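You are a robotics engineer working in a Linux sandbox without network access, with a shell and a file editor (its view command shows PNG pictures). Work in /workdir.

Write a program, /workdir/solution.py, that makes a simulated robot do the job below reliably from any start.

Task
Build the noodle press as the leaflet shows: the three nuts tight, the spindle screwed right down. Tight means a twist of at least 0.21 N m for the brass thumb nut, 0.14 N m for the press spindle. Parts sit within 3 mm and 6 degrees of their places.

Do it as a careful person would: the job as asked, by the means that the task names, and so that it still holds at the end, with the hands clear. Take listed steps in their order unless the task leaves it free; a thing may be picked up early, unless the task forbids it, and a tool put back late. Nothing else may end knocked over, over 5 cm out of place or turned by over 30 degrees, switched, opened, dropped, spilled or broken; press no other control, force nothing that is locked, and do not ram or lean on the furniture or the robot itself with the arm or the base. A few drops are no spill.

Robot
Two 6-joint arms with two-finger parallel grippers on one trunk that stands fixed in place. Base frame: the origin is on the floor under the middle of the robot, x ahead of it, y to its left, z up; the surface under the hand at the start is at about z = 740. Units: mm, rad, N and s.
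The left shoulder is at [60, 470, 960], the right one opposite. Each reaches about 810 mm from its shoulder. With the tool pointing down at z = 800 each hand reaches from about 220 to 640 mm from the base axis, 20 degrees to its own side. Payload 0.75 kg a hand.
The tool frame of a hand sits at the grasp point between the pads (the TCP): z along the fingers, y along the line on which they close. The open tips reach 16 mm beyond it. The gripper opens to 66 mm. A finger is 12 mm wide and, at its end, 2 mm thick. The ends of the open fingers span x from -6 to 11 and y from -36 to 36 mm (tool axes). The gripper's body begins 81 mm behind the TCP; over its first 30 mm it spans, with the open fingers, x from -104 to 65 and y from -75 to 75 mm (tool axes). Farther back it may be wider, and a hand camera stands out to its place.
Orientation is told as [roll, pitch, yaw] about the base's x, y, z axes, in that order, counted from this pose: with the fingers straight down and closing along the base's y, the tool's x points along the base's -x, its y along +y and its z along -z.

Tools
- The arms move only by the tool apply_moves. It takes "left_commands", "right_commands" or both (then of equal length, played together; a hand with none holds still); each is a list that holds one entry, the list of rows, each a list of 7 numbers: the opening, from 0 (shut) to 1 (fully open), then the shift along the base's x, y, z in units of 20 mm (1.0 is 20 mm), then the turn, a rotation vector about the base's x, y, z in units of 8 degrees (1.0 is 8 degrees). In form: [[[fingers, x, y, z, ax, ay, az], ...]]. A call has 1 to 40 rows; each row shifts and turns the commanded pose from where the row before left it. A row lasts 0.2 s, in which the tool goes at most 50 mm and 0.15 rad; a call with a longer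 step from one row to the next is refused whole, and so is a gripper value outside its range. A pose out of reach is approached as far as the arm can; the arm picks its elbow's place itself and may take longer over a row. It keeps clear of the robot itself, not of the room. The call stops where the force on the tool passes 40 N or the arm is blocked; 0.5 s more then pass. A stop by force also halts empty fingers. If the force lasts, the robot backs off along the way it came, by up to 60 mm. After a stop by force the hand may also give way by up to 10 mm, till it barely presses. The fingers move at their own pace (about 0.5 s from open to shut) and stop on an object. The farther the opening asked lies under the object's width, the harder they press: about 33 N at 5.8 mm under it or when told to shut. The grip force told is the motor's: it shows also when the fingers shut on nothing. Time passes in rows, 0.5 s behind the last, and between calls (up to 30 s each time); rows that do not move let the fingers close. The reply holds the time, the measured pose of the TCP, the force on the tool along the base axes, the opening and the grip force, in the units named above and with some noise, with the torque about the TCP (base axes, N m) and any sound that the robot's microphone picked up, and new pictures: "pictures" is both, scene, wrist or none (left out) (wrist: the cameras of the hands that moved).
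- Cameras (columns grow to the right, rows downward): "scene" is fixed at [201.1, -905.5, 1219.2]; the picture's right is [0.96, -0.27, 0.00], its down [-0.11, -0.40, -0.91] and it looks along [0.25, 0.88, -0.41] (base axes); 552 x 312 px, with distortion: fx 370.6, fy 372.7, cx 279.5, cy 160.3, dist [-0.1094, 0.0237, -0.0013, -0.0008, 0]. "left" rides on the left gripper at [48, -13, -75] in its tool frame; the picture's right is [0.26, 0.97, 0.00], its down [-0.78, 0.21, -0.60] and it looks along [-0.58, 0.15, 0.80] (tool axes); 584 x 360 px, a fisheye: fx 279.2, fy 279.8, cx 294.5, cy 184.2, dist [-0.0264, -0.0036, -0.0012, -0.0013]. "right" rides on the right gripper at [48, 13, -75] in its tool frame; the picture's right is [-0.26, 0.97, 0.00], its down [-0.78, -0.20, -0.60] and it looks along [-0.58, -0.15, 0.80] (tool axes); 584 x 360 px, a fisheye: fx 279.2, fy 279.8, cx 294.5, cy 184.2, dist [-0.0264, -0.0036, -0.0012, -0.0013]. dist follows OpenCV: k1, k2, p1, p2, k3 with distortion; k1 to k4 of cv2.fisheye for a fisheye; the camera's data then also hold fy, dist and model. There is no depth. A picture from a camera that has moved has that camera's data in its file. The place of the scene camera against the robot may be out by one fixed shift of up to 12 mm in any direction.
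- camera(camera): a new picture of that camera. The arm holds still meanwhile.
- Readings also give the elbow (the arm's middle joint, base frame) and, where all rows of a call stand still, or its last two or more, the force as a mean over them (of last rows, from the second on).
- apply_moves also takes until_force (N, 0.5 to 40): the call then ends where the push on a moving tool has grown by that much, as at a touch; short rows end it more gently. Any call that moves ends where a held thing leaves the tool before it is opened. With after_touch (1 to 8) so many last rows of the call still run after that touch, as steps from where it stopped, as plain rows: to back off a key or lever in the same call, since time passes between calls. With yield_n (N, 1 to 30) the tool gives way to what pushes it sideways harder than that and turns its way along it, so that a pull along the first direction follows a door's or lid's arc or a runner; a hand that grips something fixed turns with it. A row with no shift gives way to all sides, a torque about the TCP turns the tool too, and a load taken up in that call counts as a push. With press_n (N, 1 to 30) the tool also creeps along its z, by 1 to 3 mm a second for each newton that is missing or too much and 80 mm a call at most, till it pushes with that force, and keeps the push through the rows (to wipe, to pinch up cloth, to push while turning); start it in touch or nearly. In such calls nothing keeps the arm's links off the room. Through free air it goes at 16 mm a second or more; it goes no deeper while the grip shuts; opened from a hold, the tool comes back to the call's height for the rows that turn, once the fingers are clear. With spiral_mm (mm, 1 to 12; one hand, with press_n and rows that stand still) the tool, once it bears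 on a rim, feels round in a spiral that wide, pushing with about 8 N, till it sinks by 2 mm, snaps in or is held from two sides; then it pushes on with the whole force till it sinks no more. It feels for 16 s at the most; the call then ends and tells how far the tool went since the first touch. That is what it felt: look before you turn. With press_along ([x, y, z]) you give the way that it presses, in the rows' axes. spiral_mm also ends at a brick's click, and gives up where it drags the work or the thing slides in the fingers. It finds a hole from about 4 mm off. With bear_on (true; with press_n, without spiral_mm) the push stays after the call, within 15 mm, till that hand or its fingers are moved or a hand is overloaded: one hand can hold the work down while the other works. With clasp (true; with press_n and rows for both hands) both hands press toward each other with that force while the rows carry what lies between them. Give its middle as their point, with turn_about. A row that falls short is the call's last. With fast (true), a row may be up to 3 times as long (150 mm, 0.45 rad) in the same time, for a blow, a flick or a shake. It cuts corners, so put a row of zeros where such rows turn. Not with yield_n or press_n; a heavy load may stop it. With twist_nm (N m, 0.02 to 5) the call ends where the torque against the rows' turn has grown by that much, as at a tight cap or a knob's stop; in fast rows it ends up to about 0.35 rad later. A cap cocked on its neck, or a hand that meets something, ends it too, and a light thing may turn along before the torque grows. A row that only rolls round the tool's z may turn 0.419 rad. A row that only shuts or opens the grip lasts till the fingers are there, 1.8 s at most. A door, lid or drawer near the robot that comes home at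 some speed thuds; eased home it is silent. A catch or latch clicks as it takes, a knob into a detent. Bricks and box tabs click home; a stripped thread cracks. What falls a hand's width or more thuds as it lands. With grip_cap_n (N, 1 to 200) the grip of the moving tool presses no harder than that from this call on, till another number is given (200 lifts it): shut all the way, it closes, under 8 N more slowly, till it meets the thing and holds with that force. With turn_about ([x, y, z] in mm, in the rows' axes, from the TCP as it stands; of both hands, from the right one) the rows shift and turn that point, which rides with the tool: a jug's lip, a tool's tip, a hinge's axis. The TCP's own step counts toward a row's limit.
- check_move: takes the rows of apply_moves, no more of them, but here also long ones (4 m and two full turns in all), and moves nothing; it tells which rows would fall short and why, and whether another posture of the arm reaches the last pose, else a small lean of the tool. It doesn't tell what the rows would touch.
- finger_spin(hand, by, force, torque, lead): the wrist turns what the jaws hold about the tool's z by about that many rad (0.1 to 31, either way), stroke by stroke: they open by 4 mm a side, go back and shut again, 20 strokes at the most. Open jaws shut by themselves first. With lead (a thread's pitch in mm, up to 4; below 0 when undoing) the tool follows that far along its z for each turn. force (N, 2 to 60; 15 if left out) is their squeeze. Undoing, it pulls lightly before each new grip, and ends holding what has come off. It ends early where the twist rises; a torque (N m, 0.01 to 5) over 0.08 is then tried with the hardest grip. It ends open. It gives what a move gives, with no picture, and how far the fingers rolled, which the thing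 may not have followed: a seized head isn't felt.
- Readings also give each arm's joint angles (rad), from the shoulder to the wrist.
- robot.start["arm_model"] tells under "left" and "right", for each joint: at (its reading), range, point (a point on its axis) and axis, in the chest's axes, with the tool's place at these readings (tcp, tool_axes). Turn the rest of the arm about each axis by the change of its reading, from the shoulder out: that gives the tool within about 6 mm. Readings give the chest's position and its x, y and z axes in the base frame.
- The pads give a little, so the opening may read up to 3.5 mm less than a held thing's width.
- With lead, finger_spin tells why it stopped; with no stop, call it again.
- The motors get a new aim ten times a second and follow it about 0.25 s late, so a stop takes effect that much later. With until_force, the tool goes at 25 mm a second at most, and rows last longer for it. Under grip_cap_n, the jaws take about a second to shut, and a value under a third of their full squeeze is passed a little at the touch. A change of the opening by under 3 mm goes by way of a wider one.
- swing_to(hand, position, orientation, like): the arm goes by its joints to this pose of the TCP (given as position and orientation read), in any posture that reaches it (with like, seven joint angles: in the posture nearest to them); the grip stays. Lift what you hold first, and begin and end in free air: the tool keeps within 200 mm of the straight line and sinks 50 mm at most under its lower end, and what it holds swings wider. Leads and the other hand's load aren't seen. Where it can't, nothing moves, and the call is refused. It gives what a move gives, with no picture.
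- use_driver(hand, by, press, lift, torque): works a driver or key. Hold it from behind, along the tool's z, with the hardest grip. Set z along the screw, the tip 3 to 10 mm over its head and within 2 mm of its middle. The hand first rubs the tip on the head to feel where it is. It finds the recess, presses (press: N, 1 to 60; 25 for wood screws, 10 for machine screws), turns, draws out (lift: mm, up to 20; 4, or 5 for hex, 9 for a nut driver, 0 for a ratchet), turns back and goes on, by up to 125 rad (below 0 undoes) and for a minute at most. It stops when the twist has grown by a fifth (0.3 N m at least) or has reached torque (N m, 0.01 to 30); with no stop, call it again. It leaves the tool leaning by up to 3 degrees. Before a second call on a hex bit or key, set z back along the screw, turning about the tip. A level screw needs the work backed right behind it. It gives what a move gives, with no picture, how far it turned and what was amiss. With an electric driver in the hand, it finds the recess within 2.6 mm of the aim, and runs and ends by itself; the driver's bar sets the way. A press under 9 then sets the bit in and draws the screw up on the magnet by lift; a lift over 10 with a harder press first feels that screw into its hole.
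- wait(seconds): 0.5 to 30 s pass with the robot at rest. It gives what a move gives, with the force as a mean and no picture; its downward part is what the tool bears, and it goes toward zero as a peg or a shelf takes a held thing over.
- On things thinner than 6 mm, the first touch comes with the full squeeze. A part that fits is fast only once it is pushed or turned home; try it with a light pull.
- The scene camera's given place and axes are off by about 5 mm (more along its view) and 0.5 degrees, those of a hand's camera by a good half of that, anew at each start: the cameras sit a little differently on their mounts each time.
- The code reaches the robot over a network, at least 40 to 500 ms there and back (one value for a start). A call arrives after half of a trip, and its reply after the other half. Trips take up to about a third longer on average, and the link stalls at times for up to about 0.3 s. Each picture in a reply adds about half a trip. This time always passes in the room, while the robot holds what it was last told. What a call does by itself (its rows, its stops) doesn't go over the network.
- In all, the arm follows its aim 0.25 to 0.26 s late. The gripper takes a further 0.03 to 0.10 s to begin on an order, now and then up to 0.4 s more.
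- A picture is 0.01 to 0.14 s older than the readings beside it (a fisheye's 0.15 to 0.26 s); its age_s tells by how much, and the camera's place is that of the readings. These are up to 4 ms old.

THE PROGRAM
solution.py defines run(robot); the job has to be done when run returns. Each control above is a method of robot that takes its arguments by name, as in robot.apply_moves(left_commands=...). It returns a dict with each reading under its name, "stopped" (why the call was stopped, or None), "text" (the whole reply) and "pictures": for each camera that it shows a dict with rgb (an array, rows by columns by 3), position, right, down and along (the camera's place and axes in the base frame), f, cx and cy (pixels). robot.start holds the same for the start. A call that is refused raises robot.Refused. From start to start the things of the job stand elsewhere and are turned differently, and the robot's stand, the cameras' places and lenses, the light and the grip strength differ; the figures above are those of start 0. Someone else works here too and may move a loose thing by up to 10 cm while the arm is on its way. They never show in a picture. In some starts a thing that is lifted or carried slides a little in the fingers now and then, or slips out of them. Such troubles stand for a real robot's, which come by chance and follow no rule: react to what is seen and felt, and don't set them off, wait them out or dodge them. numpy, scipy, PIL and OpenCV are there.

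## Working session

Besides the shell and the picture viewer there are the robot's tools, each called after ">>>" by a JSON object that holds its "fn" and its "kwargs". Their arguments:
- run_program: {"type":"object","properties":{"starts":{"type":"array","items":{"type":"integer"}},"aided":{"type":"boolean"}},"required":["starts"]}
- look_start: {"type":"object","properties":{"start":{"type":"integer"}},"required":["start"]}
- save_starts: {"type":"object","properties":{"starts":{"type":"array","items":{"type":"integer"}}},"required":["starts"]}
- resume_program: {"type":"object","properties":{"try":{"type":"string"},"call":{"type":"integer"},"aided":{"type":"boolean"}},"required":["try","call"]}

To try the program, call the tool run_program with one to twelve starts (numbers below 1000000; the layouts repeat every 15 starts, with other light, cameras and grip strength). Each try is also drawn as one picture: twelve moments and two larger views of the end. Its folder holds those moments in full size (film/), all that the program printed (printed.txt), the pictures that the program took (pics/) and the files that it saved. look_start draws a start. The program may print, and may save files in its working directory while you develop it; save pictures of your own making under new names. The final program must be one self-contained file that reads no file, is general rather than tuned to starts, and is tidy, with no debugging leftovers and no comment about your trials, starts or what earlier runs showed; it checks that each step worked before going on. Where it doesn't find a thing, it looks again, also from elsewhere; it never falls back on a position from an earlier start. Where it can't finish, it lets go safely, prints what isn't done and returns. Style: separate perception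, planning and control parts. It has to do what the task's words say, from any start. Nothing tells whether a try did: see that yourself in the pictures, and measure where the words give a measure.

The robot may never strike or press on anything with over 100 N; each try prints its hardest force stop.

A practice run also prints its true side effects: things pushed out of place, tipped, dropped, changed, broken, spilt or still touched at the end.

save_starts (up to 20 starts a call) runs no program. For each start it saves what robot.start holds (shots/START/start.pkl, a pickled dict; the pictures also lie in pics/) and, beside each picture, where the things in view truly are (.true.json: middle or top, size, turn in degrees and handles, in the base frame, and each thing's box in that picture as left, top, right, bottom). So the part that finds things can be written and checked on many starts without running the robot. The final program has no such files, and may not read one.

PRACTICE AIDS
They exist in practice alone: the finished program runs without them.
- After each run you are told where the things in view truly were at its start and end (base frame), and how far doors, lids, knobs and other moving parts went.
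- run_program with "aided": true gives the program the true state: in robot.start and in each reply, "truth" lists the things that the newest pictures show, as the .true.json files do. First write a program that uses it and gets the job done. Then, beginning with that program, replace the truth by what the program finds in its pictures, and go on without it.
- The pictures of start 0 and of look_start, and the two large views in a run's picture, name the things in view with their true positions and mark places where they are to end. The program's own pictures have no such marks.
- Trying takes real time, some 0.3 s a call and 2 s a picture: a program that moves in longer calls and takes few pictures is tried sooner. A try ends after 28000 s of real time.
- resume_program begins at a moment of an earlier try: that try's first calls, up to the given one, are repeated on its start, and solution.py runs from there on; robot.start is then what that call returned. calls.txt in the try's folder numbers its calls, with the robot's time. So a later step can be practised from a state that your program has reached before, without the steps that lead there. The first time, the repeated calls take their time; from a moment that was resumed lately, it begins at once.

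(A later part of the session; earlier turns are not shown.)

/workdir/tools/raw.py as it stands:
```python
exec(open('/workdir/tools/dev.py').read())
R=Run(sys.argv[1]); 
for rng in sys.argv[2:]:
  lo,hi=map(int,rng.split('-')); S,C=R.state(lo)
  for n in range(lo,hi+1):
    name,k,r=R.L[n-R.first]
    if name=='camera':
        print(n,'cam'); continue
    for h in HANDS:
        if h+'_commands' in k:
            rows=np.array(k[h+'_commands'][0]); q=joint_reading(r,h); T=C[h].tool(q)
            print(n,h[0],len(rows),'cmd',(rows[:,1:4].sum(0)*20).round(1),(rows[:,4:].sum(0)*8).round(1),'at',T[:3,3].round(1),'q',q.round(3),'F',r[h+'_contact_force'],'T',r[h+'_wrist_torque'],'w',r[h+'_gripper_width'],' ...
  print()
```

```bash
cd /workdir; cat src/36_scene.py src/34_parts.py
```

```text
# ======================================================================================
# Perception: keeping track of everything
# ======================================================================================

FAINTLY_SEEN = 0.22
UNDER_CAMERA = np.array([0.007, 0.007, 0.015, 4.0, 4.0, 2.0])
STANDING = np.array([1e-4, 1e-4, 0.05, 3.0, 3.0, 1.2])
IN_FINGERS = np.array([0.015, 0.15, 0.015, 4.0, 0.7, 4.0])
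IN_ITS_SEAT = np.array([0.01, 0.01, 0.02, 1.5, 1.5, 0.5])
NEAR_ITS_SEAT = np.array([0.03, 0.03, 0.02, 1.5, 1.5, 2.0])
ON_ITS_THREAD = np.array([0.005, 0.005, 0.05, 0.4, 0.4, 2.0])
CLOSE_FIT = (2.5, 2, 1.5, 1.2, 1, 1)


def upright(T, z):
    return pose(swing(T[:3, 2], Z) @ T[:3, :3], (*T[:2, 3], z))


def yawed(T, angles):
    return [nudged(T, np.r_[0, 0, angle, 0, 0, 0]) for angle in angles]


class Scene:
    """All that is known of the table: the foot with what is mounted on it, the loose parts and the fixtures."""

    def __init__(self, views):
        for calibration in {view.calibration for view in views}:
            calibrate_mount([view for view in views if view.calibration is calibration])
        for view in views:
            view.place()
        self.foot, self.boards = find_ground(views)
        if evidence(views, self.foot, ()) < CLEARLY_SEEN:
            raise Setback("the press foot was not found")
        self.fixtures = [find_leaflet(views, self.boards), Thing(PEGS, self.boards[0].T), Thing(STAND, self.boards[1].T)]
        middle = np.mean([board.middle[1] for board in self.boards])
        self.low, self.high = np.array([find_table_edge(views), middle - 620]), np.array([780, middle + 620])
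        self.loose = []
        self.loose += find_parts(views, self.missing, self.plan(), self.boards, self.things)

    @property
    def things(self):
        return self.foot.group + self.loose + self.fixtures

    @property
    def missing(self):
        known = [thing.kind for thing in self.things]
        return [kind for kind in PARTS for _ in range(kind.count - known.count(kind))]

    def mounted(self, kind):
        return [part for part in self.foot.riders if part.kind is kind]

    def cloud(self, without=()):
        """Points on all that a hand has to keep clear of."""
        return np.vstack([thing.skin for thing in self.things if thing not in without] + [ROBOT_STAND.skin]).astype(np.float32)

    def plan(self, centre=None, reach=np.inf):
        centre = self.low if centre is None else centre[:2]
        return Plan(2.5, np.clip(centre - reach, self.low, self.high - 50), np.clip(centre + reach, self.low + 50, self.high))

    def review(self, views, places, centre=None, reach=np.inf):
        """Checks what the views show against what is known, and seeks what has gone, also at places on the foot."""
        balance(views, self.boards)
        inside = [thing for thing in (self.foot, *self.loose) if centre is None or length(thing.middle[:2] - centre[:2]) < reach]
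        for thing in inside:
            near = closest_views(views, thing.middle, 6)
            if thing is self.foot and len(near) > 1:
                if self.track_foot(near) < CLEARLY_SEEN:
                    self.find_foot(views)
                self.foot.move_to(upright(self.foot.T, TABLE_Z))
                self.foot.expect(FLAT)
                adjust(near, [self.foot], CLOSE_FIT, self.things)
            elif len(near) > 1 and self.track_part(near, thing) < CLEARLY_SEEN:
                self.loose.remove(thing)
        hints = [self.sighting_over(views, kind, self.foot.T @ T, heights) for kind, T, heights in places if kind in self.missing]
        self.loose += find_parts(views, self.missing, self.plan(centre, reach), self.boards, self.things, hints)

    def sighting_over(self, views, kind, seat, heights):
        """The evidence for a part in a seat, or stuck at about one of the heights above it, and that part."""
        part, near = Thing(kind, seat), closest_views(views, seat[:3, 3], 6)
        tips = np.outer(np.arange(0, np.pi, 0.06), Z) if kind is SPINDLE else np.vstack([np.zeros(3), circle(6) * 0.07, circle(8) * 0.15])
        twists = np.array([np.r_[tip, 0, 0, height] for tip in tips for height in heights])
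        shifts = grid(span(1.5, 1.5), span(1.5, 1.5), span(7.5, 1.5))
        move_to_best(near, part, [nudged(seat, twist) for twist in twists], shifts, self.things, doubt=0.2 * length(twists[:, None, :2]))
        part.expect(ASKEW)
        adjust(near, [part], CLOSE_FIT, self.things, cameras=False)
        return evidence(near, part, self.things), part

    def find_foot(self, views):
        """Seeks the foot after someone has moved it."""
        plan, old = self.plan(self.foot.middle, 160), upright(self.foot.T, TABLE_Z)
        spot = plan.peak(Relief(views, plan, self.boards).match(DISC, pose(p=Z * TABLE_Z)))
        poses = yawed(pose(old[:3, :3], (*spot, TABLE_Z)), span(TURN / 6, 0.025))
        move_to_best(views, self.foot, poses, grid(span(3, 1.5), span(3, 1.5), [0]), spacing=12)
        if self.track_foot(views) < FAINTLY_SEEN:
            self.foot.move_to(old)
            raise Setback("the press foot was not found")

    def track(self, views, thing, spread, reach, yaws=(0.0,)):
        """Refits a thing that should be near where it was; it stays there unless the views bear out the fit."""
        balance(views, self.boards)
        before, shifts = thing.T, grid(span(reach, 1.0), span(reach, 1.0), [0])
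        move_to_best(views, thing, yawed(before, yaws), shifts, self.things, doubt=0.003 * length(shifts) + 0.5 * np.abs(yaws)[:, None])
        thing.expect(spread)
        adjust(views, [thing], CLOSE_FIT, self.things, cameras=False)
        score = evidence(views, thing, self.things)
        if score < FAINTLY_SEEN:
            thing.move_to(before)
        return score

    def track_foot(self, views, reach=9.0):
        self.foot.move_to(upright(self.foot.T, TABLE_Z))
        return self.track(views, self.foot, UNDER_CAMERA, reach, span(0.06, 0.015))

    def track_part(self, views, part):
        level = tilt_of(part.T) < 0.01
        yaws = span(0.06, 0.02) if part.kind.spokes or not level else (0.0,)
        return self.track(views, part, STANDING if level else ASKEW, 11.0, yaws)

    def track_held(self, view, part, in_hand, scope=1):
        """Refits a held part, which may have slid, spun or swung in the fingers; returns the evidence for it."""
        balance([view], self.boards)
        tool, slides = view.tool, grid(span(7 * scope, 0.8), span(1, 1), span(7 * scope, 0.8))
        pads, angles, part.T = tool @ pose(p=(PAD_MIDDLE, 0, 8)), span(0.24 * scope, 0.03), tool @ in_hand
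        doubt = (0.25 * abs(angles)[:, None] + 0.006 * length(slides * [1, 3, 1])) / scope
        for hinge, turn in [(part.T, rot_z)] * (part.kind in (BRIDGE, SPINDLE)) + [(pads, rot_y)]:
            poses = [hinge @ pose(turn(angle)) @ inverse(hinge) @ part.T for angle in angles]
            move_to_best([view], part, poses, slides @ tool[:3, :3].T, self.things, doubt=doubt)
        part.expect(IN_FINGERS, pads)
        adjust([view], [part], (4, 3) + CLOSE_FIT, self.things, cameras=False)
        score = evidence([view], part, self.things)
        return score if score > CLEARLY_SEEN or scope > 1 else self.track_held(view, part, in_hand, 2)

    def track_seated(self, view, part, seat, highest):
        """Fits a part that was let go over its seat, and may have stuck on its way down."""
        shifts = grid(span(2, 1.0), span(2, 1.0), np.arange(0, highest, 1.0))
        move_to_best([view], part, [seat], shifts, self.things, doubt=0.02 * length(shifts[:, :2]) + 0.001 * shifts[:, 2])
        part.expect(NEAR_ITS_SEAT)
        adjust([view], [part], CLOSE_FIT, self.things, cameras=False)
        return evidence([view], part, self.things)

    def track_screw(self, view, part, lowest):
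        """Fits a nut or the spindle somewhere on its thread, above its lowest pose."""
        poses = yawed(lowest, np.arange(0, np.pi, 0.02) if part.kind.spokes else [0.0])
        shifts = grid(span(1, 1.0), span(1, 1.0), np.arange(-1, 18, 0.5))
        move_to_best([view], part, poses, shifts, self.things, doubt=0.02 * length(shifts[:, :2]))
        part.expect(ON_ITS_THREAD)
        adjust([view], [part], CLOSE_FIT, self.things, cameras=False)
        return evidence([view], part, self.things)

    def follow_foot(self, view, rod, pin, turn):
        """Refits the foot after one of its rods was drawn to the pin, which turned it by about that much."""
        held = pose(rot_z(turn) @ (self.foot.T @ rod)[:3, :3], (*pin[:2], TABLE_Z))
        poses = [T @ inverse(rod) for T in yawed(held, span(0.6, 0.015))]
        move_to_best([view], self.foot, poses, grid(span(6, 1.5), span(6, 1.5), [0]), self.things, 10)
        return self.track_foot([view])


# ======================================================================================
# Perception: finding the loose parts
# ======================================================================================

FREE = np.array([0.15, 0.15, 0.15, 5.0, 5.0, 4.0])
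ASKEW = np.array([0.04, 0.04, 0.04, 2.0, 2.0, 1.0])
CLEARLY_SEEN = 0.36


class Relief:
    """The views' edges laid over each other at each height, in which a shape is sought at all places at once."""

    RISE, MARGIN = 10 / 3, 45

    def __init__(self, views, plan, boards):
        self.views, self.plan, self.layers = views, plan, {}
        self.board_rims = on_boards(boards, plan.at(0), 5) & ~on_boards(boards, plan.at(0), -4)

    def layer(self, level):
        if level not in self.layers:
            points, total, weights = self.plan.at(TABLE_Z + level * self.RISE), 0.0, 0.0
            for view in self.views:
                pixels = view.project(points)
                along_x, along_y = np.gradient(pixels @ [1, 1j])
                weight = view.shows(pixels) * np.minimum(1, 300 / length(points - view.eye)) ** 4
                total = total + sampled(view.grain, pixels) @ [1, -1j] * np.exp(2j * np.angle(along_x + 1j * along_y)) * weight
                weights = weights + weight
            field = np.pad(total / (weights + 0.1) * np.where(self.board_rims & (level < 5), 0.3, 1), self.MARGIN)
            self.layers[level] = field.real.astype(np.float32), field.imag.astype(np.float32)
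        return self.layers[level]

    def match(self, kind, T):
        """For each place, how well the edges agree with the outline from above of a kind posed about the origin."""
        above = carried(inverse(T), Z * 1e5)
        points, tangents = kind.edges(above, (2.5 + kind.reach / 9) / length(above))
        seen = ~kind.hides(points, above)
        points, turns = carried(T, points[seen]), -(unit(tangents[seen] @ T[:2, :3].T) @ [1, 1j]) ** 2
        cells = np.round((points - Z * TABLE_Z) / [self.plan.cell, self.plan.cell, self.RISE]).astype(int) + [self.MARGIN, self.MARGIN, 0]
        rows, columns = self.plan.xy.shape[:2]
        total = np.zeros((rows, columns), np.float32)
        for (i, j, level), turn in zip(cells, turns):
            for field, weight in zip(self.layer(level), (turn.real, turn.imag)):
                cv2.scaleAdd(field[i:i + rows, j:j + columns], weight, total, total)
        return total / (len(points) + 2)


def resting(kind, R):
    """The pose of a turned kind with its middle over the origin and its lowest point at height 0."""
    return pose(R, np.r_[-(R @ kind.middle)[:2], -(kind.hull @ R[2]).min() - 0.1])


def attitudes(kind, tilt):
    """The ways in which a kind can face at a tilt given in degrees."""
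    step, sine = 9.0 / kind.reach, abs(math.sin(math.radians(tilt)))
    period = np.pi if kind.either_way and tilt == 90 else TURN
    yaws = np.linspace(0, period, int(period * min(1, 1.5 * sine) / step) + 1, endpoint=False)
    spins = np.arange(0, TURN / kind.spokes, step) if kind.spokes and sine < 0.9 else [0.0]
    return [resting(kind, rot_z(yaw) @ rot_y(math.radians(tilt)) @ rot_z(spin)) for yaw in yaws for spin in spins]


def likely_poses(relief, kind, tilts, boards, known):
    """The poses at which a kind matches best, apart from each other and from the known things."""
    plan = relief.plan
    poses = [shifted(T, Z * ground) for tilt in tilts for T in attitudes(kind, tilt) for ground in (TABLE_Z, BOARD_Z)[:1 + (tilt in kind.rests)]]
    raised = on_boards(boards, plan.at(0), 8)
    for foot in (thing for thing in known if thing.kind is FOOT):
        raised |= length(plan.xy - foot.T[:2, 3]) < FOOT_RADIUS
    barred = {False: on_boards(boards, plan.at(0), -kind.reach - 5), True: ~raised}
    best, which = np.zeros(plan.xy.shape[:2]), np.zeros(plan.xy.shape[:2], int)
    for index, T in enumerate(poses):
        score = relief.match(kind, T) * ~barred[carried(T, kind.hull)[:, 2].min() > TABLE_Z + 5]
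        which[score > best] = index
        best = np.maximum(best, score)
    for thing in known:
        for piece in thing.kind.pieces if thing.kind in (*PARTS, LEAFLET) and thing.kind is not DISH else ():
            cells = (carried(thing.T, piece)[:, :2] - plan.xy[0, 0]) / plan.cell
            cv2.fillConvexPoly(best, cv2.convexHull(cells[:, ::-1].round().astype(np.int32)), 0)
    for _ in range(2 * kind.count + 3):
        spot = plan.peak(best)
        if best.max() > 0.1:
            yield shifted(poses[which.flat[best.argmax()]], (*spot, 0))
        best[length(plan.xy - spot) < 14] = 0


def closest_views(views, point, count):
    showing = [view for view in views if view.shows(view.project(point))]
    return sorted(showing, key=lambda view: length(point - view.eye))[:count]


def colour_share(views, thing, blockers):
    """How much of what should show of the thing has its colour."""
    points, values = thing.skin[::3], [np.zeros(5)]
    for view in views:
        pixels = view.project(points[view.unhidden(points, {thing, *blockers})])
        values.append(likeness(sampled(view.smooth, pixels), view, thing.kind.colour))
    return float(np.concatenate(values).mean())


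def seat(thing, boards):
    """Puts a thing that rests in one of its usual ways exactly on its ground; else leaves it as it was seen."""
    kind = thing.kind
    if kind.either_way and thing.T[2, 2] < 0:
        thing.T = thing.T @ pose(rot_y(np.pi), 2 * kind.middle)
    axis, tilt = thing.T[:3, 2], tilt_of(thing.T)
    rest = min(np.radians(kind.rests), key=lambda usual: abs(usual - tilt))
    T = resting(kind, swing(axis, rot_z(heading(axis)) @ rot_y(rest)[:, 2]) @ thing.T[:3, :3])
    bottom = (thing.middle - carried(T, kind.middle))[2]
    ground = min((TABLE_Z, BOARD_Z), key=lambda z: abs(z - bottom))
    backed = on_boards(boards, thing.middle, 4 if ground == BOARD_Z else -4) == (ground == BOARD_Z)
    if backed and abs(bottom - ground) < 4.5 and abs(tilt - rest) < 0.02 + 2.0 / kind.reach:
        thing.T = shifted(T, (*thing.middle[:2], ground))
    thing.expect(FLAT if tilt_of(thing.T) < 1e-4 else ASKEW)


def evidence(views, thing, blockers):
    """How surely the views show the thing where it is thought to be, from 0 to 1."""
    edges = sweep(views, thing, np.zeros((1, 3)), blockers)[0]
    return edges * ramp(colour_share(views, thing, blockers), 0.0, 0.3)


def sighting(views, kind, T, boards, known):
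    """A thing fitted from a rough pose, and the evidence for it."""
    thing = Thing(kind, T, FREE)
    near = closest_views(views, thing.middle, 7)
    adjust(near, [thing], (3, 2.5, 2, 1.5, 1.2, 1), known, cameras=False)
    seat(thing, boards)
    adjust(near, [thing], (1.5, 1), known, cameras=False)
    sunk = ground_under(boards, thing.skin) - thing.skin[:, 2]
    return evidence(near, thing, known) * ramp(sunk.max(), 12, 4), thing


def sharpened(views, kind, T, known):
    """The pose close to a rough one at which the views agree best with a kind."""
    thing = Thing(kind, T)
    hinge = pose(p=thing.middle)
    poses = [hinge @ pose(rot_z(yaw)) @ inverse(hinge) @ T for yaw in span(0.24, 0.08)]
    move_to_best(closest_views(views, thing.middle, 7), thing, poses, grid(span(3.6, 1.2), span(3.6, 1.2), span(1.2, 1.2)), known)
    return thing.T


def ground_under(boards, points):
    return np.where(on_boards(boards, points, -3), BOARD_Z, TABLE_Z)


def overlap(a, b):
    """Whether two things would lie in each other."""
    if length(a.middle - b.middle) > a.kind.reach + b.kind.reach or b.kind.colour == "wood":
        return False
    return any((cKDTree(p.skin).query(q.skin, distance_upper_bound=3.0)[0] < 3.0).mean() > 0.15 for p, q in ((a, b), (b, a)))


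def find_parts(views, wanted, plan, boards, known, hints=()):
    """Finds as many as it can of the wanted kinds, first as they usually rest, then askew, then in what room is left.

    Hints are sightings on the press, which count for more and may touch what is known.
    """
    relief, found, wanted = Relief(views, plan, boards), [], list(wanted)
    candidates, hinted = [(score + 0.08, thing) for score, thing in hints], [thing for _, thing in hints]
    for usual, askew, least in ((True, False, 0.6), (False, True, 0.46), (True, True, CLEARLY_SEEN)):
        for kind in dict.fromkeys(wanted):
            odd = (9, 18) if kind.spokes else range(15, 90 if kind.either_way else 180, 15)
            for tilts in [[tilt] for tilt in kind.rests] * usual + [odd] * askew:
                poses = list(likely_poses(relief, kind, tilts, boards, known + found))
                poses += [sharpened(views, kind, T, known + found) for T in poses if usual and askew]
                candidates += [sighting(views, kind, T, boards, known + found) for T in poses]
        for score, thing in sorted(candidates, key=lambda candidate: -candidate[0]):
            others = found if thing in hinted else known + found
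            if score > least and thing.kind in wanted and not any(overlap(thing, other) for other in others):
                wanted.remove(thing.kind)
                found.append(thing)
    return found
```

```bash
cd /workdir; cat src/40_planning.py
```

```text
# ======================================================================================
# Planning: the leaflet's steps, and the ways to hold each part
# ======================================================================================

# `rest` and `entry` are heights of a part's underside above the table: in its seat, and where it first meets its guide.
# It is first pushed in by `probe`, and may be let go as far as `drop` above its rest.
Step = collections.namedtuple("Step", "kind seats rest entry probe drop guide")
CENTRE = [np.eye(4)]
STEPS = [
    Step(DISH, CENTRE, 13, 15, 3.5, 0, FOOT),
    Step(LONG_SLEEVE, RODS, 13, ROD_TOP, 11, 45, FOOT),
    Step(HOLDER, CENTRE, 73, ROD_TOP, 8, 25, FOOT),
    Step(CUP, CENTRE, 53, 81, 11, 5, HOLDER),
    Step(PISTON, CENTRE, 56, 103, 10, 20, CUP),
    Step(SHORT_SLEEVE, RODS, 81, ROD_TOP, 11, 25, FOOT),
    Step(BRIDGE, CENTRE, 126, ROD_TOP, 10, 0, FOOT),
    Step(NUT, RODS, 143.5, ROD_TOP, 8.5, 0, FOOT),
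    Step(SPINDLE, CENTRE, 131, 150, 11, 0, BRIDGE),
]
SET_DOWN = Step(None, (), 0, 8, 0, 0, None)
LOOKING_GAP = 16.0

Grip = collections.namedtuple("Grip", "tool width cost lean", defaults=(0.0, 0))
LEANS = (0, 12, -12, 24, -24, 36, -36, 48, -48, 60, -60, 75, -75, 90, -90)


def grips_at(tips, closing, width, depths, toward=-Z, leans=LEANS, cost=0.0, lean_cost=0.0, best_lean=0):
    """Grips whose fingertips reach down to a point of the part; a depth tells how far beyond the TCP they hold it."""
    R = np.stack([np.cross(closing, toward), closing, toward], 1)
    grips = []
    for lean, depth in itertools.product(leans, depths):
        pad, turn = np.array([PAD_MIDDLE, 0, depth]), rot_y(math.radians(lean))
        beyond = max(turn[2] @ (FINGER_CORNERS[corner] - pad) for corner in ("toe", "heel"))
        tool = pose(R @ turn, tips - toward * beyond) @ pose(p=-pad)
        grips.append(Grip(tool, width, cost + 0.08 * (depth - depths[0]) + lean_cost * math.radians(lean - best_lean) ** 2, lean))
    return grips


def all_grips():
    wall, bearings = rot_y(0.43), [rot_z(a) for a in np.radians([30, 12, 48])]
    shallow = dict(leans=(12, 0, 24, -12, 36), lean_cost=12, best_lean=11)
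    grips = {
        DISH: [grips_at((43.4, 0, 23) - 16 * wall[:, 2], s * wall[:, 0], 2.6, [6], -wall[:, 2], LEANS[:7], lean_cost=2) for s in (1, -1)],
        LONG_SLEEVE: [grips_at((0, 0, 38), Y, 18, [3, 9, 13])],
        HOLDER: [grips_at(R @ (34.3, 0, 1), s * R[:, 0], 10, [12], **shallow) for R in bearings for s in (1, -1)]
        + [grips_at((0, 48, 1), s * X, 17.4, [12], cost=0.7, **shallow) for s in (1, -1)],
        CUP: [grips_at((0, 0, 34.5), Y, 55, [8, 12])],
        PISTON: [grips_at((0, 0, 42), Y, 16, [3, 9], lean_cost=0.5), grips_at((0, 0, 16), Y, 16, [6], cost=1)],
        SHORT_SLEEVE: [grips_at((0, 0, 23), Y, 18, [3, 9, 13])],
        BRIDGE: [grips_at((0, 0, 11), rot_z(a)[:, 0], 30, [9], leans=LEANS[:9], lean_cost=1) for a in np.arange(8) * TURN / 24],
        NUT: [grips_at((0, 0, 2), Y, 28, [9, 12], lean_cost=1, best_lean=6)],
        SPINDLE: [grips_at((0, 0, 42), X, 21.8, [6], leans=LEANS[:9])]
        + [grips_at((0, 21, 53.6) - 7 * rot_y(b)[:, 2], s * rot_y(b)[:, 0], 13, [9], -rot_y(b)[:, 2], LEANS[:5], cost=1.5)
           for b in span(1.4, 0.35) for s in (1, -1)],
    }
    return {kind: sum(groups, []) for kind, groups in grips.items()}


GRIPS = all_grips()


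def alike_poses(kind, T, spokes):
    """Poses in which a part with so many spokes looks the same as at T."""
    spins = np.arange(spokes) * TURN / spokes if spokes else heading(T[2, :2]) + np.arange(24) * TURN / 24
    poses = [T @ pose(rot_z(spin)) for spin in spins]
    return poses + [P @ pose(rot_y(np.pi), 2 * kind.middle) for P in poses if kind.either_way]


def seat_spokes(step):
    return 3 if step.kind in (HOLDER, BRIDGE) else 0


def squared_up(T, seat, spokes):
    """The pose in a seat that is nearest to the attitude T."""
    R = swing(T[:3, 2], seat[:3, 2]) @ T[:3, :3]
    if spokes:
        R = R @ rot_z(-wrapped(heading(R[:, 0] @ seat[:3, :3]), TURN / spokes))
    return pose(R, seat[:3, 3])


def holes_of(kind):
    return np.array([place[:3, 3] for place in (RODS if kind in (HOLDER, BRIDGE) else CENTRE)])


def entry_depths(step, T, seat):
    """How far each hole of a part at T has got on to its guide."""
    holes = holes_of(step.kind)
    off = carried(inverse(squared_up(T, seat, seat_spokes(step))) @ T, holes) - holes
    if step.kind is DISH:
        return np.where((length(off[:, :2]) < 2.3) & (off[:, 2] < 5), np.inf, 0.0)
    return np.where(length(off[:, :2]) < 5.0, step.entry - step.rest - off[:, 2], 0.0)


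def levelled(kind, T):
    """The pose T of a part made level about its highest hole."""
    pivot, R = max(carried(T, holes_of(kind)), key=lambda hole: hole[2]), swing(T[:3, 2], Z)
    return pose(R, pivot - R @ pivot) @ T


def sits(step, T, seat):
    """Whether a part at T lies in its seat."""
    gap = twist_between(squared_up(T, seat, seat_spokes(step)), T)
    lowest, highest = (-12.0, 3.3) if step.kind in (NUT, SPINDLE) else (-4.5, 4.5)
    level = length(gap[:2]) < 0.04 + 2.0 / step.kind.reach and abs(gap[2]) < 0.06
    return level and lowest < gap[5] < highest and length(gap[3:5]) < (2.5 if step.kind is DISH else 3.5)


def way_out(tool):
    """The direction nearest to straight up in which open fingers slide off what they held."""
    return unit(Z - tool[2, 1] * tool[:3, 1])


def hover_over(tool, part):
    """The pose above a grip from which the part is looked at."""
    tips = carried(tool, Z * FINGER_TIP)[2] - 5
    return shifted(tool, way_out(tool) * max(32.0, carried(part.T, part.kind.hull)[:, 2].max() + 10 - tips))


# ======================================================================================
# Planning: clearances and routes
# ======================================================================================

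class Shape:
    """A set of convex pieces."""

    def __init__(self, pieces):
        planes = []
        for piece in pieces:
            normals = np.unique(np.vstack([ConvexHull(piece).equations[:, :3], np.eye(3), -np.eye(3)]).round(1), axis=0)
            planes.append(np.c_[unit(normals), (piece @ unit(normals).T).max(0)])
        self.planes, self.starts = np.vstack(planes).astype(np.float32), np.cumsum([0] + [len(p) for p in planes[:-1]])
        self.corners = np.vstack(pieces)
        self.middle, self.half = (self.corners.max(0) + self.corners.min(0)) / 2, np.ptp(self.corners, axis=0) / 2

    def clearance(self, T, points, most=20.0):
        """How far at least the points lie from the shape at pose T."""
        local = (T[:3, :3].T.astype(np.float32) @ points.T) - (T[:3, 3] @ T[:3, :3]).astype(np.float32)[:, None]
        for axis in range(3):
            local = local[:, abs(local[axis] - self.middle[axis]) < self.half[axis] + most]
        if not local.size:
            return most
        return min(most, float(np.maximum.reduceat(self.planes[:, :3] @ local - self.planes[:, 3:], self.starts).min()))

    def headroom(self, T, boards):
        """How far the shape is above the table and the boards."""
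        corners = carried(T, self.corners)
        return (corners[:, 2] - ground_under(boards, corners)).min()


@functools.lru_cache(maxsize=64)
def hand_shape(opening):
    return Shape([side for piece in FINGER_PIECES for side in on_fingers(piece, opening)] + HAND_PIECES)


@functools.cache
def part_shape(kind):
    return Shape(kind.pieces)


def tightness(clearance, roomy=12.0):
    return np.inf if clearance < 1.5 else 0.03 * max(0.0, roomy - clearance) ** 2


def strain(q):
    """How awkward a posture is: a stretched arm or a straight wrist moves poorly."""
    if q is None or (q < WORKING_RANGE[0]).any() or (q > WORKING_RANGE[1]).any():
        return np.inf
    return 6 * max(0, 0.95 - q[2]) ** 2 + 5 * max(0, 0.6 - q[4]) ** 2 + 0.25 * q[3] ** 2 + 0.02 * q[5] ** 2


def cheapest(options, judge, bound=np.inf):
    """The least total cost among (cost, option) pairs, and its result; judge(option) gives a further cost and the result."""
    best = None
    for cost, option in sorted(options, key=lambda pair: pair[0]):
        if cost >= bound:
            break
        further, result = judge(option)
        if cost + further < bound:
            bound, best = cost + further, result
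    return (np.inf if best is None else bound), best


def raised(calibration, q, rise):
    """Joint angles that lift the tool, drawn toward the shoulder as far as the arm needs for it."""
    tool = shifted(calibration.tool(q), Z * rise)
    inward = unit((SHOULDER[calibration.hand] - tool[:3, 3]) * [1, 1, 0])
    for pull in range(0, 160, 15):
        lifted = calibration.joints(shifted(tool, inward * pull))
        if lifted is not None and lifted[2] > 0.45 and abs(lifted - q).max() < 1.2 and abs(lifted[5]) < 2.93:
            return lifted
    return None


def route(scene, calibration, start, end, opening, load=None, in_hand=None):
    """Stations in joint space from start to end, at the lowest height that is clear."""
    cloud = scene.cloud(without=[load])
    shapes = [(hand_shape(round(opening)), np.eye(4))] + ([(part_shape(load.kind), in_hand)] if load else [])

    def room(q):
        tool = calibration.tool(q)
        return min(min(shape.clearance(tool @ T, cloud), shape.headroom(tool @ T, scene.boards)) for shape, T in shapes)

    def shortfall(a, b, wanted):
        count = 2 + int(abs((b - a) * [1, 1, 1, 0.4, 0.4, 0.25]).max() / 0.03)
        worst = 0.0
        for q in np.linspace(a, b, count):
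            worst = max(worst, wanted - room(q))
            if worst > wanted:
                return np.inf
        return 40 * worst

    def lifts(q):
        wanted = min(16.0, room(q)) - 2.0
        tops = [(rise, raised(calibration, q, rise) if rise else q) for rise in (0, 25, 50, 80, 110, 145, 185, 230)]
        return [(rise + shortfall(q, top, max(wanted, 0.5)) * (rise > 0), top) for rise, top in tops if top is not None]

    pairs = [(a + b, (up, down)) for (a, up), (b, down) in itertools.product(lifts(start), lifts(end))]
    stations = cheapest(pairs, lambda tops: (shortfall(*tops, 16.0), [*tops, end]))[1]
    if stations is None:
        raise Setback("no clear way for the %s arm" % calibration.hand)
    return stations


# ======================================================================================
# Planning: who takes a part, how, and where it goes
# ======================================================================================

Take = collections.namedtuple("Take", "T opening")
Put = collections.namedtuple("Put", "T drop seat")
Carry = collections.namedtuple("Carry", "hand part grip take put step")
RELEASE_GAP, DEAREST = 5.0, 16.0
RIM_MARKS = ring(FOOT_RADIUS, FOOT_HEIGHT, 25)
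FOOT_MARKS = np.vstack([RIM_MARKS] + [carried(rod, grid([0], [0], np.linspace(30, ROD_TOP + 1, 9))) for rod in RODS])


def nearest_hand(point):
    return min(HANDS, key=lambda hand: length(point[:2] - SHOULDER[hand][:2]))


class Planner:
    def __init__(self, scene, calibrations):
        self.scene, self.calibrations, self.sights = scene, calibrations, {}
        self.failures = collections.Counter()

    def effort(self, hand, tool, above):
        """The cost of working at a tool pose and at another above it."""
        if tool[2, 2] > -0.3:
            return np.inf
        joints = self.calibrations[hand].joints
        low = joints(tool)
        if strain(low) == np.inf:
            return np.inf
        high = joints(above)
        return np.inf if high is None or abs(high - low).max() > 1.5 else max(strain(low), strain(high)) + 2 * (1 + tool[2, 2])

    def blindness(self, hand, part, T, grip):
        """The cost of seeing little of the foot, or a sleeve end on, while the part hovers at T."""
        calibration = self.calibrations[hand]
        if (hand, round(grip.width)) not in self.sights:
            self.sights[hand, round(grip.width)] = View(calibration.picture, calibration, np.ones(6), grip.width)
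        view = self.sights[hand, round(grip.width)]
        view.pose = T @ grip.tool @ calibration.mount()
        view.eye = view.pose[:3, 3]
        marks = carried(self.scene.foot.T, FOOT_MARKS)
        weights = 1 / (1 + (length(marks - T[:3, 3]) / 70) ** 2)
        seen = view.unhidden(marks, [Thing(part.kind, T)])
        end_on = (part.kind in SLEEVES) * ramp(length(unit(view.eye - carried(T, part.kind.middle))[:2]), 0.26, 0.17)
        return 12 * max(0.0, 0.6 - np.average(seen, weights=weights)) ** 2 + 7 * ramp(seen[:len(RIM_MARKS)].mean(), 0.3, 0.0) + 2.5 * end_on

    def takes(self, hand, part, grip):
        options = []
        for T in alike_poses(part.kind, part.T, part.kind.spokes):
            tool = T @ grip.tool
            uphill = (part.kind is HOLDER) * max(0.0, T[2, :2] @ grip.tool[:2, 3])
            options.append((self.effort(hand, tool, shifted(tool, Z * 40)) + 0.3 * uphill, T))
        return [option for option in options if option[0] < np.inf]

    def judge_take(self, part, grip, T, cloud):
        tool, best = T @ grip.tool, (np.inf, None)
        poses = [shifted(tool, way_out(tool) * rise) for rise in (0, 16, 40)]
        for gap in (11, 6):
            shape = hand_shape(round(min(FULL_OPENING, grip.width + 2 * gap)))
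            headroom = shape.headroom(tool, self.scene.boards)
            if headroom > 0.2:
                cost = 0.2 * max(0, 2 - headroom) + tightness(min(shape.clearance(P, cloud) for P in poses))
                if cost < best[0]:
                    cost += tightness(min(shape.clearance(P, part.skin.astype(np.float32)) for P in poses[:2]), 9.0)
                    best = min(best, (cost, Take(T, min(FULL_OPENING, grip.width + 2 * gap))), key=lambda pair: pair[0])
        return best

    def puts(self, hand, kind, grip, step, seats):
        """Ways to bring a grip to the seats, a dict of poses."""
        rise = LOOKING_GAP + (step.entry if step is SET_DOWN else max(step.entry, ROD_TOP)) - step.rest
        slant = 2.5 * (math.acos(min(1.0, -grip.tool[2, 2])) / 0.63) ** 3 * (step.kind in (*SLEEVES, NUT))
        options = []
        for key, seat_pose in seats.items():
            for T in alike_poses(kind, seat_pose, seat_spokes(step))[:seat_spokes(step) or 24]:
                tool = T @ grip.tool
                options.append((self.effort(hand, tool, shifted(tool, Z * rise)) + slant, (T, key)))
        return [option for option in options if option[0] < np.inf]

    def judge_put(self, hand, part, grip, step, T, key, cloud):
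        tool, shape = T @ grip.tool, hand_shape(round(min(FULL_OPENING, grip.width + 2 * RELEASE_GAP)))
        room = min(shape.clearance(shifted(tool, Z * (step.drop + rise)), cloud) for rise in (15, 35, 65, 100))
        if step is SET_DOWN:
            cost = tightness(part_shape(part.kind).clearance(T, cloud, 30.0) - 8, 22.0) + 1e9 * (shape.headroom(tool, self.scene.boards) < 0.2)
        else:
            cost = self.blindness(hand, part, shifted(T, Z * (step.entry + LOOKING_GAP - step.rest)), grip)
        best = (np.inf, None)
        for drop in range(step.drop, -1, -5):
            room = min(room, shape.clearance(shifted(tool, Z * drop), cloud))
            if room < 1.5:
                break
            best = min(best, (cost + tightness(room, 9.0) + 0.03 * drop, Put(T, drop, key)), key=lambda pair: pair[0])
        return best

    def put(self, hand, part, grip, step, seats):
        """The best way to bring a part in a given grip to one of the seats."""
        cloud = self.scene.cloud(without=[part])
        return cheapest(self.puts(hand, part.kind, grip, step, seats), lambda option: self.judge_put(hand, part, grip, step, *option, cloud))

    def carry(self, part, step, seats, bound=DEAREST, ignore=()):
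        """The best way to take a part to one of the seats in one grip."""
        cloud = self.scene.cloud(without=[part, *ignore])
        near = [cloud[length(cloud[:, :2] - p[:2]) < 340] for p in (part.middle, np.mean([T[:3, 3] for T in seats.values()], 0))]
        options = []
        for hand, grip in itertools.product(HANDS, GRIPS[part.kind]):
            takes = self.takes(hand, part, grip) if length(part.middle - SHOULDER[hand]) < 830 else ()
            puts = self.puts(hand, part.kind, grip, step, seats) if takes else ()
            if puts:
                least = min(cost for cost, _ in takes) + min(cost for cost, _ in puts)
                doubt = 1.2 * self.failures[part.kind, hand, grip.lean]
                options.append((grip.cost + doubt + least, (hand, grip, takes, puts, least)))

        def judge(option):
            hand, grip, takes, puts, least = option
            taking, take = cheapest(takes, lambda T: self.judge_take(part, grip, T, near[0]), bound)
            putting, put = cheapest(puts, lambda choice: self.judge_put(hand, part, grip, step, *choice, near[1]), bound - taking)
            return taking + putting - least, Carry(hand, part, grip, take, put, step)

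        return cheapest(options, judge, bound)

    def free_spots(self, part, hands, keep_clear=(), count=4, lying=False, ignore=()):
        """Poses, best first, at which a part can be set on flat ground within reach of the hands."""
        scene, kind = self.scene, part.kind
        radius = kind.reach if lying else kind.radius
        base = min(radius, 42.0)
        points = Plan(10, scene.low + (base + 25, 120), scene.high - 120).at(0).reshape(-1, 3)
        flat = on_boards(scene.boards, points, -base - 4) | ~on_boards(scene.boards, points, radius + 8)
        obstacles = np.vstack([scene.cloud(without=[part, *ignore])[:, :2], *keep_clear])
        room = cKDTree(obstacles).query(points[:, :2])[0] - (base + radius) / 2
        cost = np.where(flat & (room > 16), (np.maximum(0, 65 - room) / 28) ** 2, np.inf) + length(points - scene.foot.middle * [1, 1, 0]) / 400
        for hand in hands:
            distance = length(points[:, :2] - SHOULDER[hand][:2])
            cost += (np.maximum(0, distance - 520) / 70) ** 2 + (np.maximum(0, 330 - distance) / 40) ** 2
        spots = []
        while len(spots) < count and cost.min() < 25:
            best = points[cost.argmin()]
            T = resting(kind, rot_z(heading(best - SHOULDER[hands[0]])) @ rot_y(-math.radians(kind.rests[-1]))) if lying else np.eye(4)
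            spots.append(shifted(T, best + Z * ground_under(scene.boards, best)))
            cost[length(points - best) < 45] = np.inf
        return spots

    def move_aside(self, parts, keep_clear):
        """A carry that takes one of the parts to free ground; one that lies may stay lying."""
        user = nearest_hand(self.scene.foot.middle)
        options = [(rank / 2 + 4 * lying + (hand != user), (part, spot))
                   for part in parts for lying in {False, tilt_of(part.T) > 0.7} for hand in HANDS
                   for rank, spot in enumerate(self.free_spots(part, [hand], [keep_clear], 3, lying))]
        return cheapest(options, lambda option: self.carry(option[0], SET_DOWN, {0: option[1]}))[1]

    def way_to(self, part, step, seats, ignore=()):
        """The cost of getting a part to a seat, and the first carry: straight there, or to a spot for a new grip."""
        best = self.carry(part, step, seats, ignore=ignore)
        surcharge = 3.0 + 6.0 * (part.kind is SPINDLE)
        if best[0] > surcharge + 2:
            for spot in self.free_spots(part, [nearest_hand(part.middle), nearest_hand(self.scene.foot.middle)], ignore=ignore):
                first, carry = self.carry(part, SET_DOWN, {0: spot}, min(DEAREST, best[0] - surcharge), ignore)
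                if carry:
                    moved = Thing(part.kind, carry.put.T)
                    second = self.carry(moved, step, seats, min(DEAREST, best[0] - surcharge - first), [part, *ignore])[0]
                    best = min(best, (first + second + surcharge, carry), key=lambda pair: pair[0])
        return best

    def make_room(self, part, step, seats):
        """A carry that moves away a neighbour of a part, or of the spot where it would get a new grip."""
        movable = [other for other in self.scene.loose if other is not part and other.kind is not SPINDLE]
        wish = self.way_to(part, step, seats, movable)[1]
        if wish is None:
            return None
        places = [wish.put.T[:2, 3]] * (wish.step is SET_DOWN) + [part.middle[:2]]
        ground = np.vstack([place + grid(span(75, 15), span(75, 15)) for place in places])
        gaps = [(length(other.skin[:, :2] - place).min() - part.kind.radius, other) for other in movable for place in places]
        carries = (self.move_aside([other], ground) for gap, other in sorted(gaps, key=lambda pair: pair[0]) if gap < 90)
        return next(filter(None, carries), None)

    def spot_for_load(self, hand, part, grip):
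        """A pose on free ground for a part that is already held."""
        around = self.scene.foot.middle[:2] + np.vstack([circle(60) * radius for radius in (60, 120, 170)])[:, :2]
        spots = [spot for lying in (False, True) for spot in self.free_spots(part, [hand], [around], 4, lying)]
        as_held = [resting(part.kind, rot_z(yaw) @ part.T[:3, :3]) for yaw in (0, 0.7, -0.7)]
        spots += [shifted(T, spot[:3, 3]) for spot in spots[:4] for T in as_held]
        put = cheapest(enumerate(spots), lambda spot: self.put(hand, part, grip, SET_DOWN, {0: spot}))[1]
        if put is None:
            raise Setback("no place to set the %s down" % part.kind.name)
        return put.T

    def turning_pose(self, part, thread, hands=HANDS):
        """The hand and the upright tool pose at which a stroke on a nut or the spindle begins."""
        options = []
        for hand, T in itertools.product(hands, alike_poses(SPINDLE, part.T, part.kind.spokes)):
            tool = pose(swing(T[:3, 2], Z) @ T[:3, :3] @ rot_z(np.pi / 2) @ TOOL_DOWN, carried(T, Z * thread.tcp))
            q, above = (self.calibrations[hand].joints(shifted(tool, Z * rise)) for rise in (0, 32))
            if above is not None and above[2] > 0.3 and SIDE[hand] * q[5] < ROLL_LIMIT:
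                options.append((-SIDE[hand] * q[5] - 8 * q[2], hand, tool))
        if not options:
            raise Setback("the %s lies out of reach" % part.kind.name)
        return min(options, key=lambda option: option[0])[1:]

    def check_room(self, hand, part, grip, step, T):
        """Makes sure that the hand still fits over the press after its load has swung."""
        if self.judge_put(hand, part, grip, step, T, 0, self.scene.cloud(without=[part]))[1] is None:
            raise Setback("the %s has swung too far in the fingers" % part.kind.name)

    def next_seats(self):
        """The step and the pose of each seat that is to be filled next."""
        open_steps = [step for step in STEPS if self.open_seats(step)]
        return [(step, T) for step in open_steps[:1] for T in self.open_seats(step).values()]

    def likely_places(self):
        """Where on the foot the next parts may sit or have stuck: their kind, seat and heights above it."""
        back = inverse(self.scene.foot.T)
        return [(step.kind, back @ T, np.arange(-6, min(step.entry - step.rest, 80) + 7, 14)) for step, T in self.next_seats()]

    def open_seats(self, step):
        """The poses of the step's seats that are still empty, by their number."""
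        seats = {key: self.seat_pose(step, key) for key in range(len(step.seats))}
        return {key: T for key, T in seats.items() if not any(length(p.T[:2, 3] - T[:2, 3]) < 30 for p in self.scene.mounted(step.kind))}

    def seat_pose(self, step, key):
        foot = self.scene.foot
        T = foot.T @ pose(p=step.seats[key][:3, 3] + Z * step.rest)
        for guide in self.scene.mounted(step.guide):
            T = shifted(T, (guide.middle - carried(foot.T, Z * (guide.middle - foot.T[:3, 3])[2])) * [1, 1, 0])
        return T

    def next_carry(self, step):
        """The carry that gets on best with a step."""
        seats, parts = self.open_seats(step), [part for part in self.scene.loose if part.kind is step.kind]
        options = [(0.0, part) for part in parts]
        cost, carry = cheapest(options, lambda part: self.carry(part, step, seats), 3.0)
        if carry is None:
            cost, carry = cheapest(options, lambda part: self.way_to(part, step, seats))
        for part in parts:
            ground = part.middle[:2] + grid(span(90, 15), span(90, 15))
            carry = carry or self.make_room(part, step, seats) or self.move_aside([part], ground)
        if carry is None:
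            raise Setback("no way to take the %s to its place" % step.kind.name)
        return carry
```

```bash
cd /workdir; python tools/raw.py 021_start82 458-500 | cut -c1-420
```

```text
458 l 32 cmd [  86.8 -414.4 -218.6] [ -43.5   -7.1 -118.6] at [412.6  15.2 808.1] q [ 0.72  0.98  0.97  0.63  1.24 -1.74] F [1.0, -1.4, -1.0] T [0.03, 0.04, -0.05] w 49.9 
459 cam
460 l 9 cmd [-1.8  1.1 -2.8] [0.6 1.  0.2] at [411.4  15.4 807.7] q [ 0.72  0.98  0.96  0.63  1.25 -1.73] F [2.9, -2.2, -0.9] T [0.01, 0.06, -0.04] w 49.9 
461 l 8 cmd [-0.5  0.9 -2.4] [0.4 0.1 0.1] at [411.9  16.7 805.7] q [ 0.72  0.98  0.96  0.62  1.25 -1.72] F [1.2, -1.5, 0.2] T [0.01, 0.06, 0.02] w 49.9 
462 l 8 cmd [  1.7  -2.  -36. ] [-0.2 -0.1 -0.3] at [413.5  16.2 774.4] q [ 0.72  1.05  0.95  0.63  1.21 -1.75] F [-5.3, 4.1, 0.7] T [0.1, 0.07, -0.03] w 49.9 
463 l 8 cmd [-0.8  0.9  3.1] [0.2 0.1 0.1] at [412.8  15.7 773.3] q [ 0.72  1.05  0.94  0.63  1.22 -1.75] F [-1.4, 0.6, -0.2] T [-0.06, 0.03, 0.03] w 49.9 
464 l 8 cmd [-1.4  0.2 -1.4] [-0.   0.1 -0.1] at [413.2  15.8 772.6] q [ 0.72  1.05  0.95  0.64  1.21 -1.76] F [2.5, -1.5, 0.5] T [0.0, 0.03, -0.01] w 49.9 
465 l 1 cmd [0. 0. 0.] [0. 0. 0.] at [412.9  15.9 772.6] q [ 0.72  1.05  0.95  0.64  1.21 -1.76] F [2.5, -2.4, 0.5] T [0.12, 0.03, -0.07] w 27.7 
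466 l 31 cmd [-49.5  84.7  19.8] [  3.    0.8 -18.8] at [410.   27.4 848.8] q [ 0.71  0.95  0.88  0.57  1.43 -1.57] F [0.3, -0.5, 0.6] T [0.01, 0.06, 0.04] w 27.4 STOP
467 l 16 cmd [123.1 191.  -39.8] [-3.9 -4.5  9.7] at [528.7 219.6 795.6] q [ 0.29  0.94  1.08  0.57  1.33 -1.93] F [-0.2, 0.0, -2.1] T [-0.04, 0.06, 0.01] w 27.4 
468 cam
469 l 18 cmd [ -0.3   3.  -20.3] [-26.5  17.2  -0.5] at [533.6 225.3 786.3] q [ 0.17  1.23  0.82  0.99  1.65 -2.06] F [-1.2, 1.1, -0.5] T [0.01, -0.03, -0.04] w 27.4 
470 l 8 cmd [-2.1 -0.4 -5.3] [-0.6  1.1 -0.6] at [533.9 225.  785.9] q [ 0.17  1.23  0.82  0.99  1.65 -2.06] F [-1.6, -0.2, 1.4] T [0.06, -0.06, 0.02] w 27.4 
471 l 7 cmd [ -1.9  -0.2 -23.5] [-0.6  1.  -0.8] at [533.5 224.8 785.4] q [ 0.17  1.23  0.83  0.99  1.65 -2.06] F [0.8, 0.9, 0.6] T [0.03, 0.12, -0.03] w 27.4 
472 l 1 cmd [0. 0. 0.] [0. 0. 0.] at [532.4 224.5 784.6] q [ 0.17  1.23  0.83  0.99  1.65 -2.06] F [1.6, 0.0, 0.4] T [0.06, 0.04, 0.01] w 41.3 
473 l 6 cmd [-1.6  0.3 39. ] [0.1 0.3 0.1] at [528.1 224.9 809.7] q [ 0.17  1.16  0.9   1.    1.66 -2.04] F [7.0, -0.9, -2.6] T [0.03, -0.05, -0.01] w 41.3 
474 cam
475 l 40 cmd [ 28.  -13.7 196.2] [ 86.1  54.4 183.2] at [556.7 206.7 999.8] q [0.43 0.52 1.07 0.17 1.24 2.26] F [6.5, -4.1, 1.5] T [0.01, 0.05, -0.05] w 65.9 
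476 l 9 cmd [ 2.   1.1 -2.6] [-6.3 -0.9 21.8] at [ 557.4  206.9 1007. ] q [0.46 0.43 1.21 0.08 1.06 2.7 ] F [1.3, -2.0, 1.3] T [0.0, 0.09, 0.03] w 65.9 
477 cam
478 l 19 cmd [-168.   -81.7   17.9] [ 30.4   8.  -89.8] at [ 388.4  126.4 1026.8] q [0.79 0.46 1.04 0.03 1.68 1.46] F [-3.0, 3.6, -1.3] T [-0.05, -0.01, 0.05] w 65.9 
479 cam
480 l 27 cmd [ 39.6 177.3  -5.5] [   4.9    0.5 -139.1] at [ 427.   297.  1016.9] q [ 0.47  0.16  1.52 -0.07  1.45 -1.3 ] F [4.8, -2.0, 0.8] T [0.06, 0.03, 0.03] w 65.9 
481 cam
482 l 13 cmd [ 88.3  98.2 -20.6] [  7.2 -20.3 -57.8] at [516.6 397.7 998.6] q [ 0.15  0.13  1.67  0.02  0.98 -2.67] F [2.4, 0.0, 0.4] T [0.01, -0.01, 0.07] w 65.9 
483 cam
484 l 40 cmd [  16.6 -176.  -178. ] [-36.9  92.6 199.6] at [534.6 228.7 828.5] q [0.26 0.92 1.03 0.59 1.43 1.1 ] F [-4.2, 1.9, 1.0] T [0.01, -0.07, -0.04] w 49.9 
485 l 12 cmd [-1.6 -5.4 -6.1] [1.3 6.8 9. ] at [531.1 220.9 818.4] q [0.27 0.95 1.01 0.63 1.44 1.29] F [-1.3, 0.9, -0.8] T [0.03, -0.07, -0.04] w 49.9 
486 cam
487 l 9 cmd [ 0.6  3.  -2.1] [ 2.4 -3.7  2.9] at [529.6 224.2 810.1] q [0.28 0.9  1.13 0.6  1.32 1.29] F [-1.8, 0.0, 0.2] T [-0.02, -0.01, -0.02] w 49.9 
488 l 8 cmd [ 2.1 -0.3  0. ] [ 0.3 -1.5  0.5] at [533.3 223.6 810.4] q [0.28 0.89 1.14 0.59 1.28 1.29] F [2.7, -0.9, -1.0] T [0.07, 0.0, 0.03] w 49.9 
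489 l 8 cmd [  0.4  -0.7 -35.9] [-0.3 -0.2 -0.4] at [535.3 223.5 783.7] q [0.28 0.93 1.15 0.6  1.22 1.24] F [-2.9, 1.4, 1.5] T [0.05, 0.05, 0.0] w 49.9 
490 l 8 cmd [-1.3  0.6  3. ] [0.1 0.2 0.1] at [532.7 223.1 781.1] q [0.28 0.93 1.15 0.6  1.23 1.25] F [0.3, 0.4, 0.2] T [-0.01, 0.02, -0.03] w 49.9 
491 l 8 cmd [-0.9  0.8 -0. ] [-0.1  0.3  0. ] at [529.7 223.5 780. ] q [0.28 0.93 1.16 0.6  1.23 1.25] F [-1.1, 1.3, -0.4] T [-0.01, -0.02, -0.02] w 49.9 
492 l 1 cmd [0. 0. 0.] [0. 0. 0.] at [530.1 223.7 780. ] q [0.28 0.93 1.16 0.6  1.23 1.25] F [-1.1, -0.2, -0.7] T [0.0, 0.06, 0.01] w 0.0 
493 l 1 cmd [0. 0. 0.] [0. 0. 0.] at [530.2 223.4 780.3] q [0.28 0.93 1.16 0.61 1.23 1.25] F [-2.3, -0.1, -0.7] T [0.07, -0.04, 0.07] w 50.1 
494 l 6 cmd [ 0.3 -0.1 36.1] [ 0.2 -0.4  0.3] at [528.3 223.7 806.8] q [0.28 0.88 1.16 0.6  1.27 1.29] F [0.2, -0.9, -3.1] T [-0.05, -0.02, 0.01] w 50.1 
495 l 1 cmd [0. 0. 0.] [0. 0. 0.] at [529.9 224.  808.8] q [0.28 0.88 1.16 0.59 1.27 1.29] F [0.9, 0.1, -1.3] T [-0.05, -0.08, 0.03] w 60.2 
496 l 2 cmd [ 2.2 -0.4 43.1] [-0.1 -0.7  0.2] at [532.1 222.7 849.5] q [0.28 0.82 1.13 0.58 1.34 1.33] F [-0.1, 0.6, -2.7] T [-0.03, -0.04, -0.03] w 60.2 
497 l 14 cmd [ 21.9 -15.3 158.8] [ 10.5 -19.5  62.8] at [ 559.   208.7 1006.9] q [ 0.5   0.39  1.29 -0.06  0.95  2.82] F [5.9, -3.1, -0.2] T [0.05, 0.07, -0.03] w 65.9 
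498 cam
499 l 19 cmd [-166.1  -79.9    6.7] [ 38.5  14.8 -86. ] at [ 388.9  128.5 1024. ] q [ 0.83  0.43  1.09 -0.07  1.63  1.54] F [-2.5, 3.7, -1.8] T [-0.03, -0.02, 0.06] w 65.9 
500 cam
```

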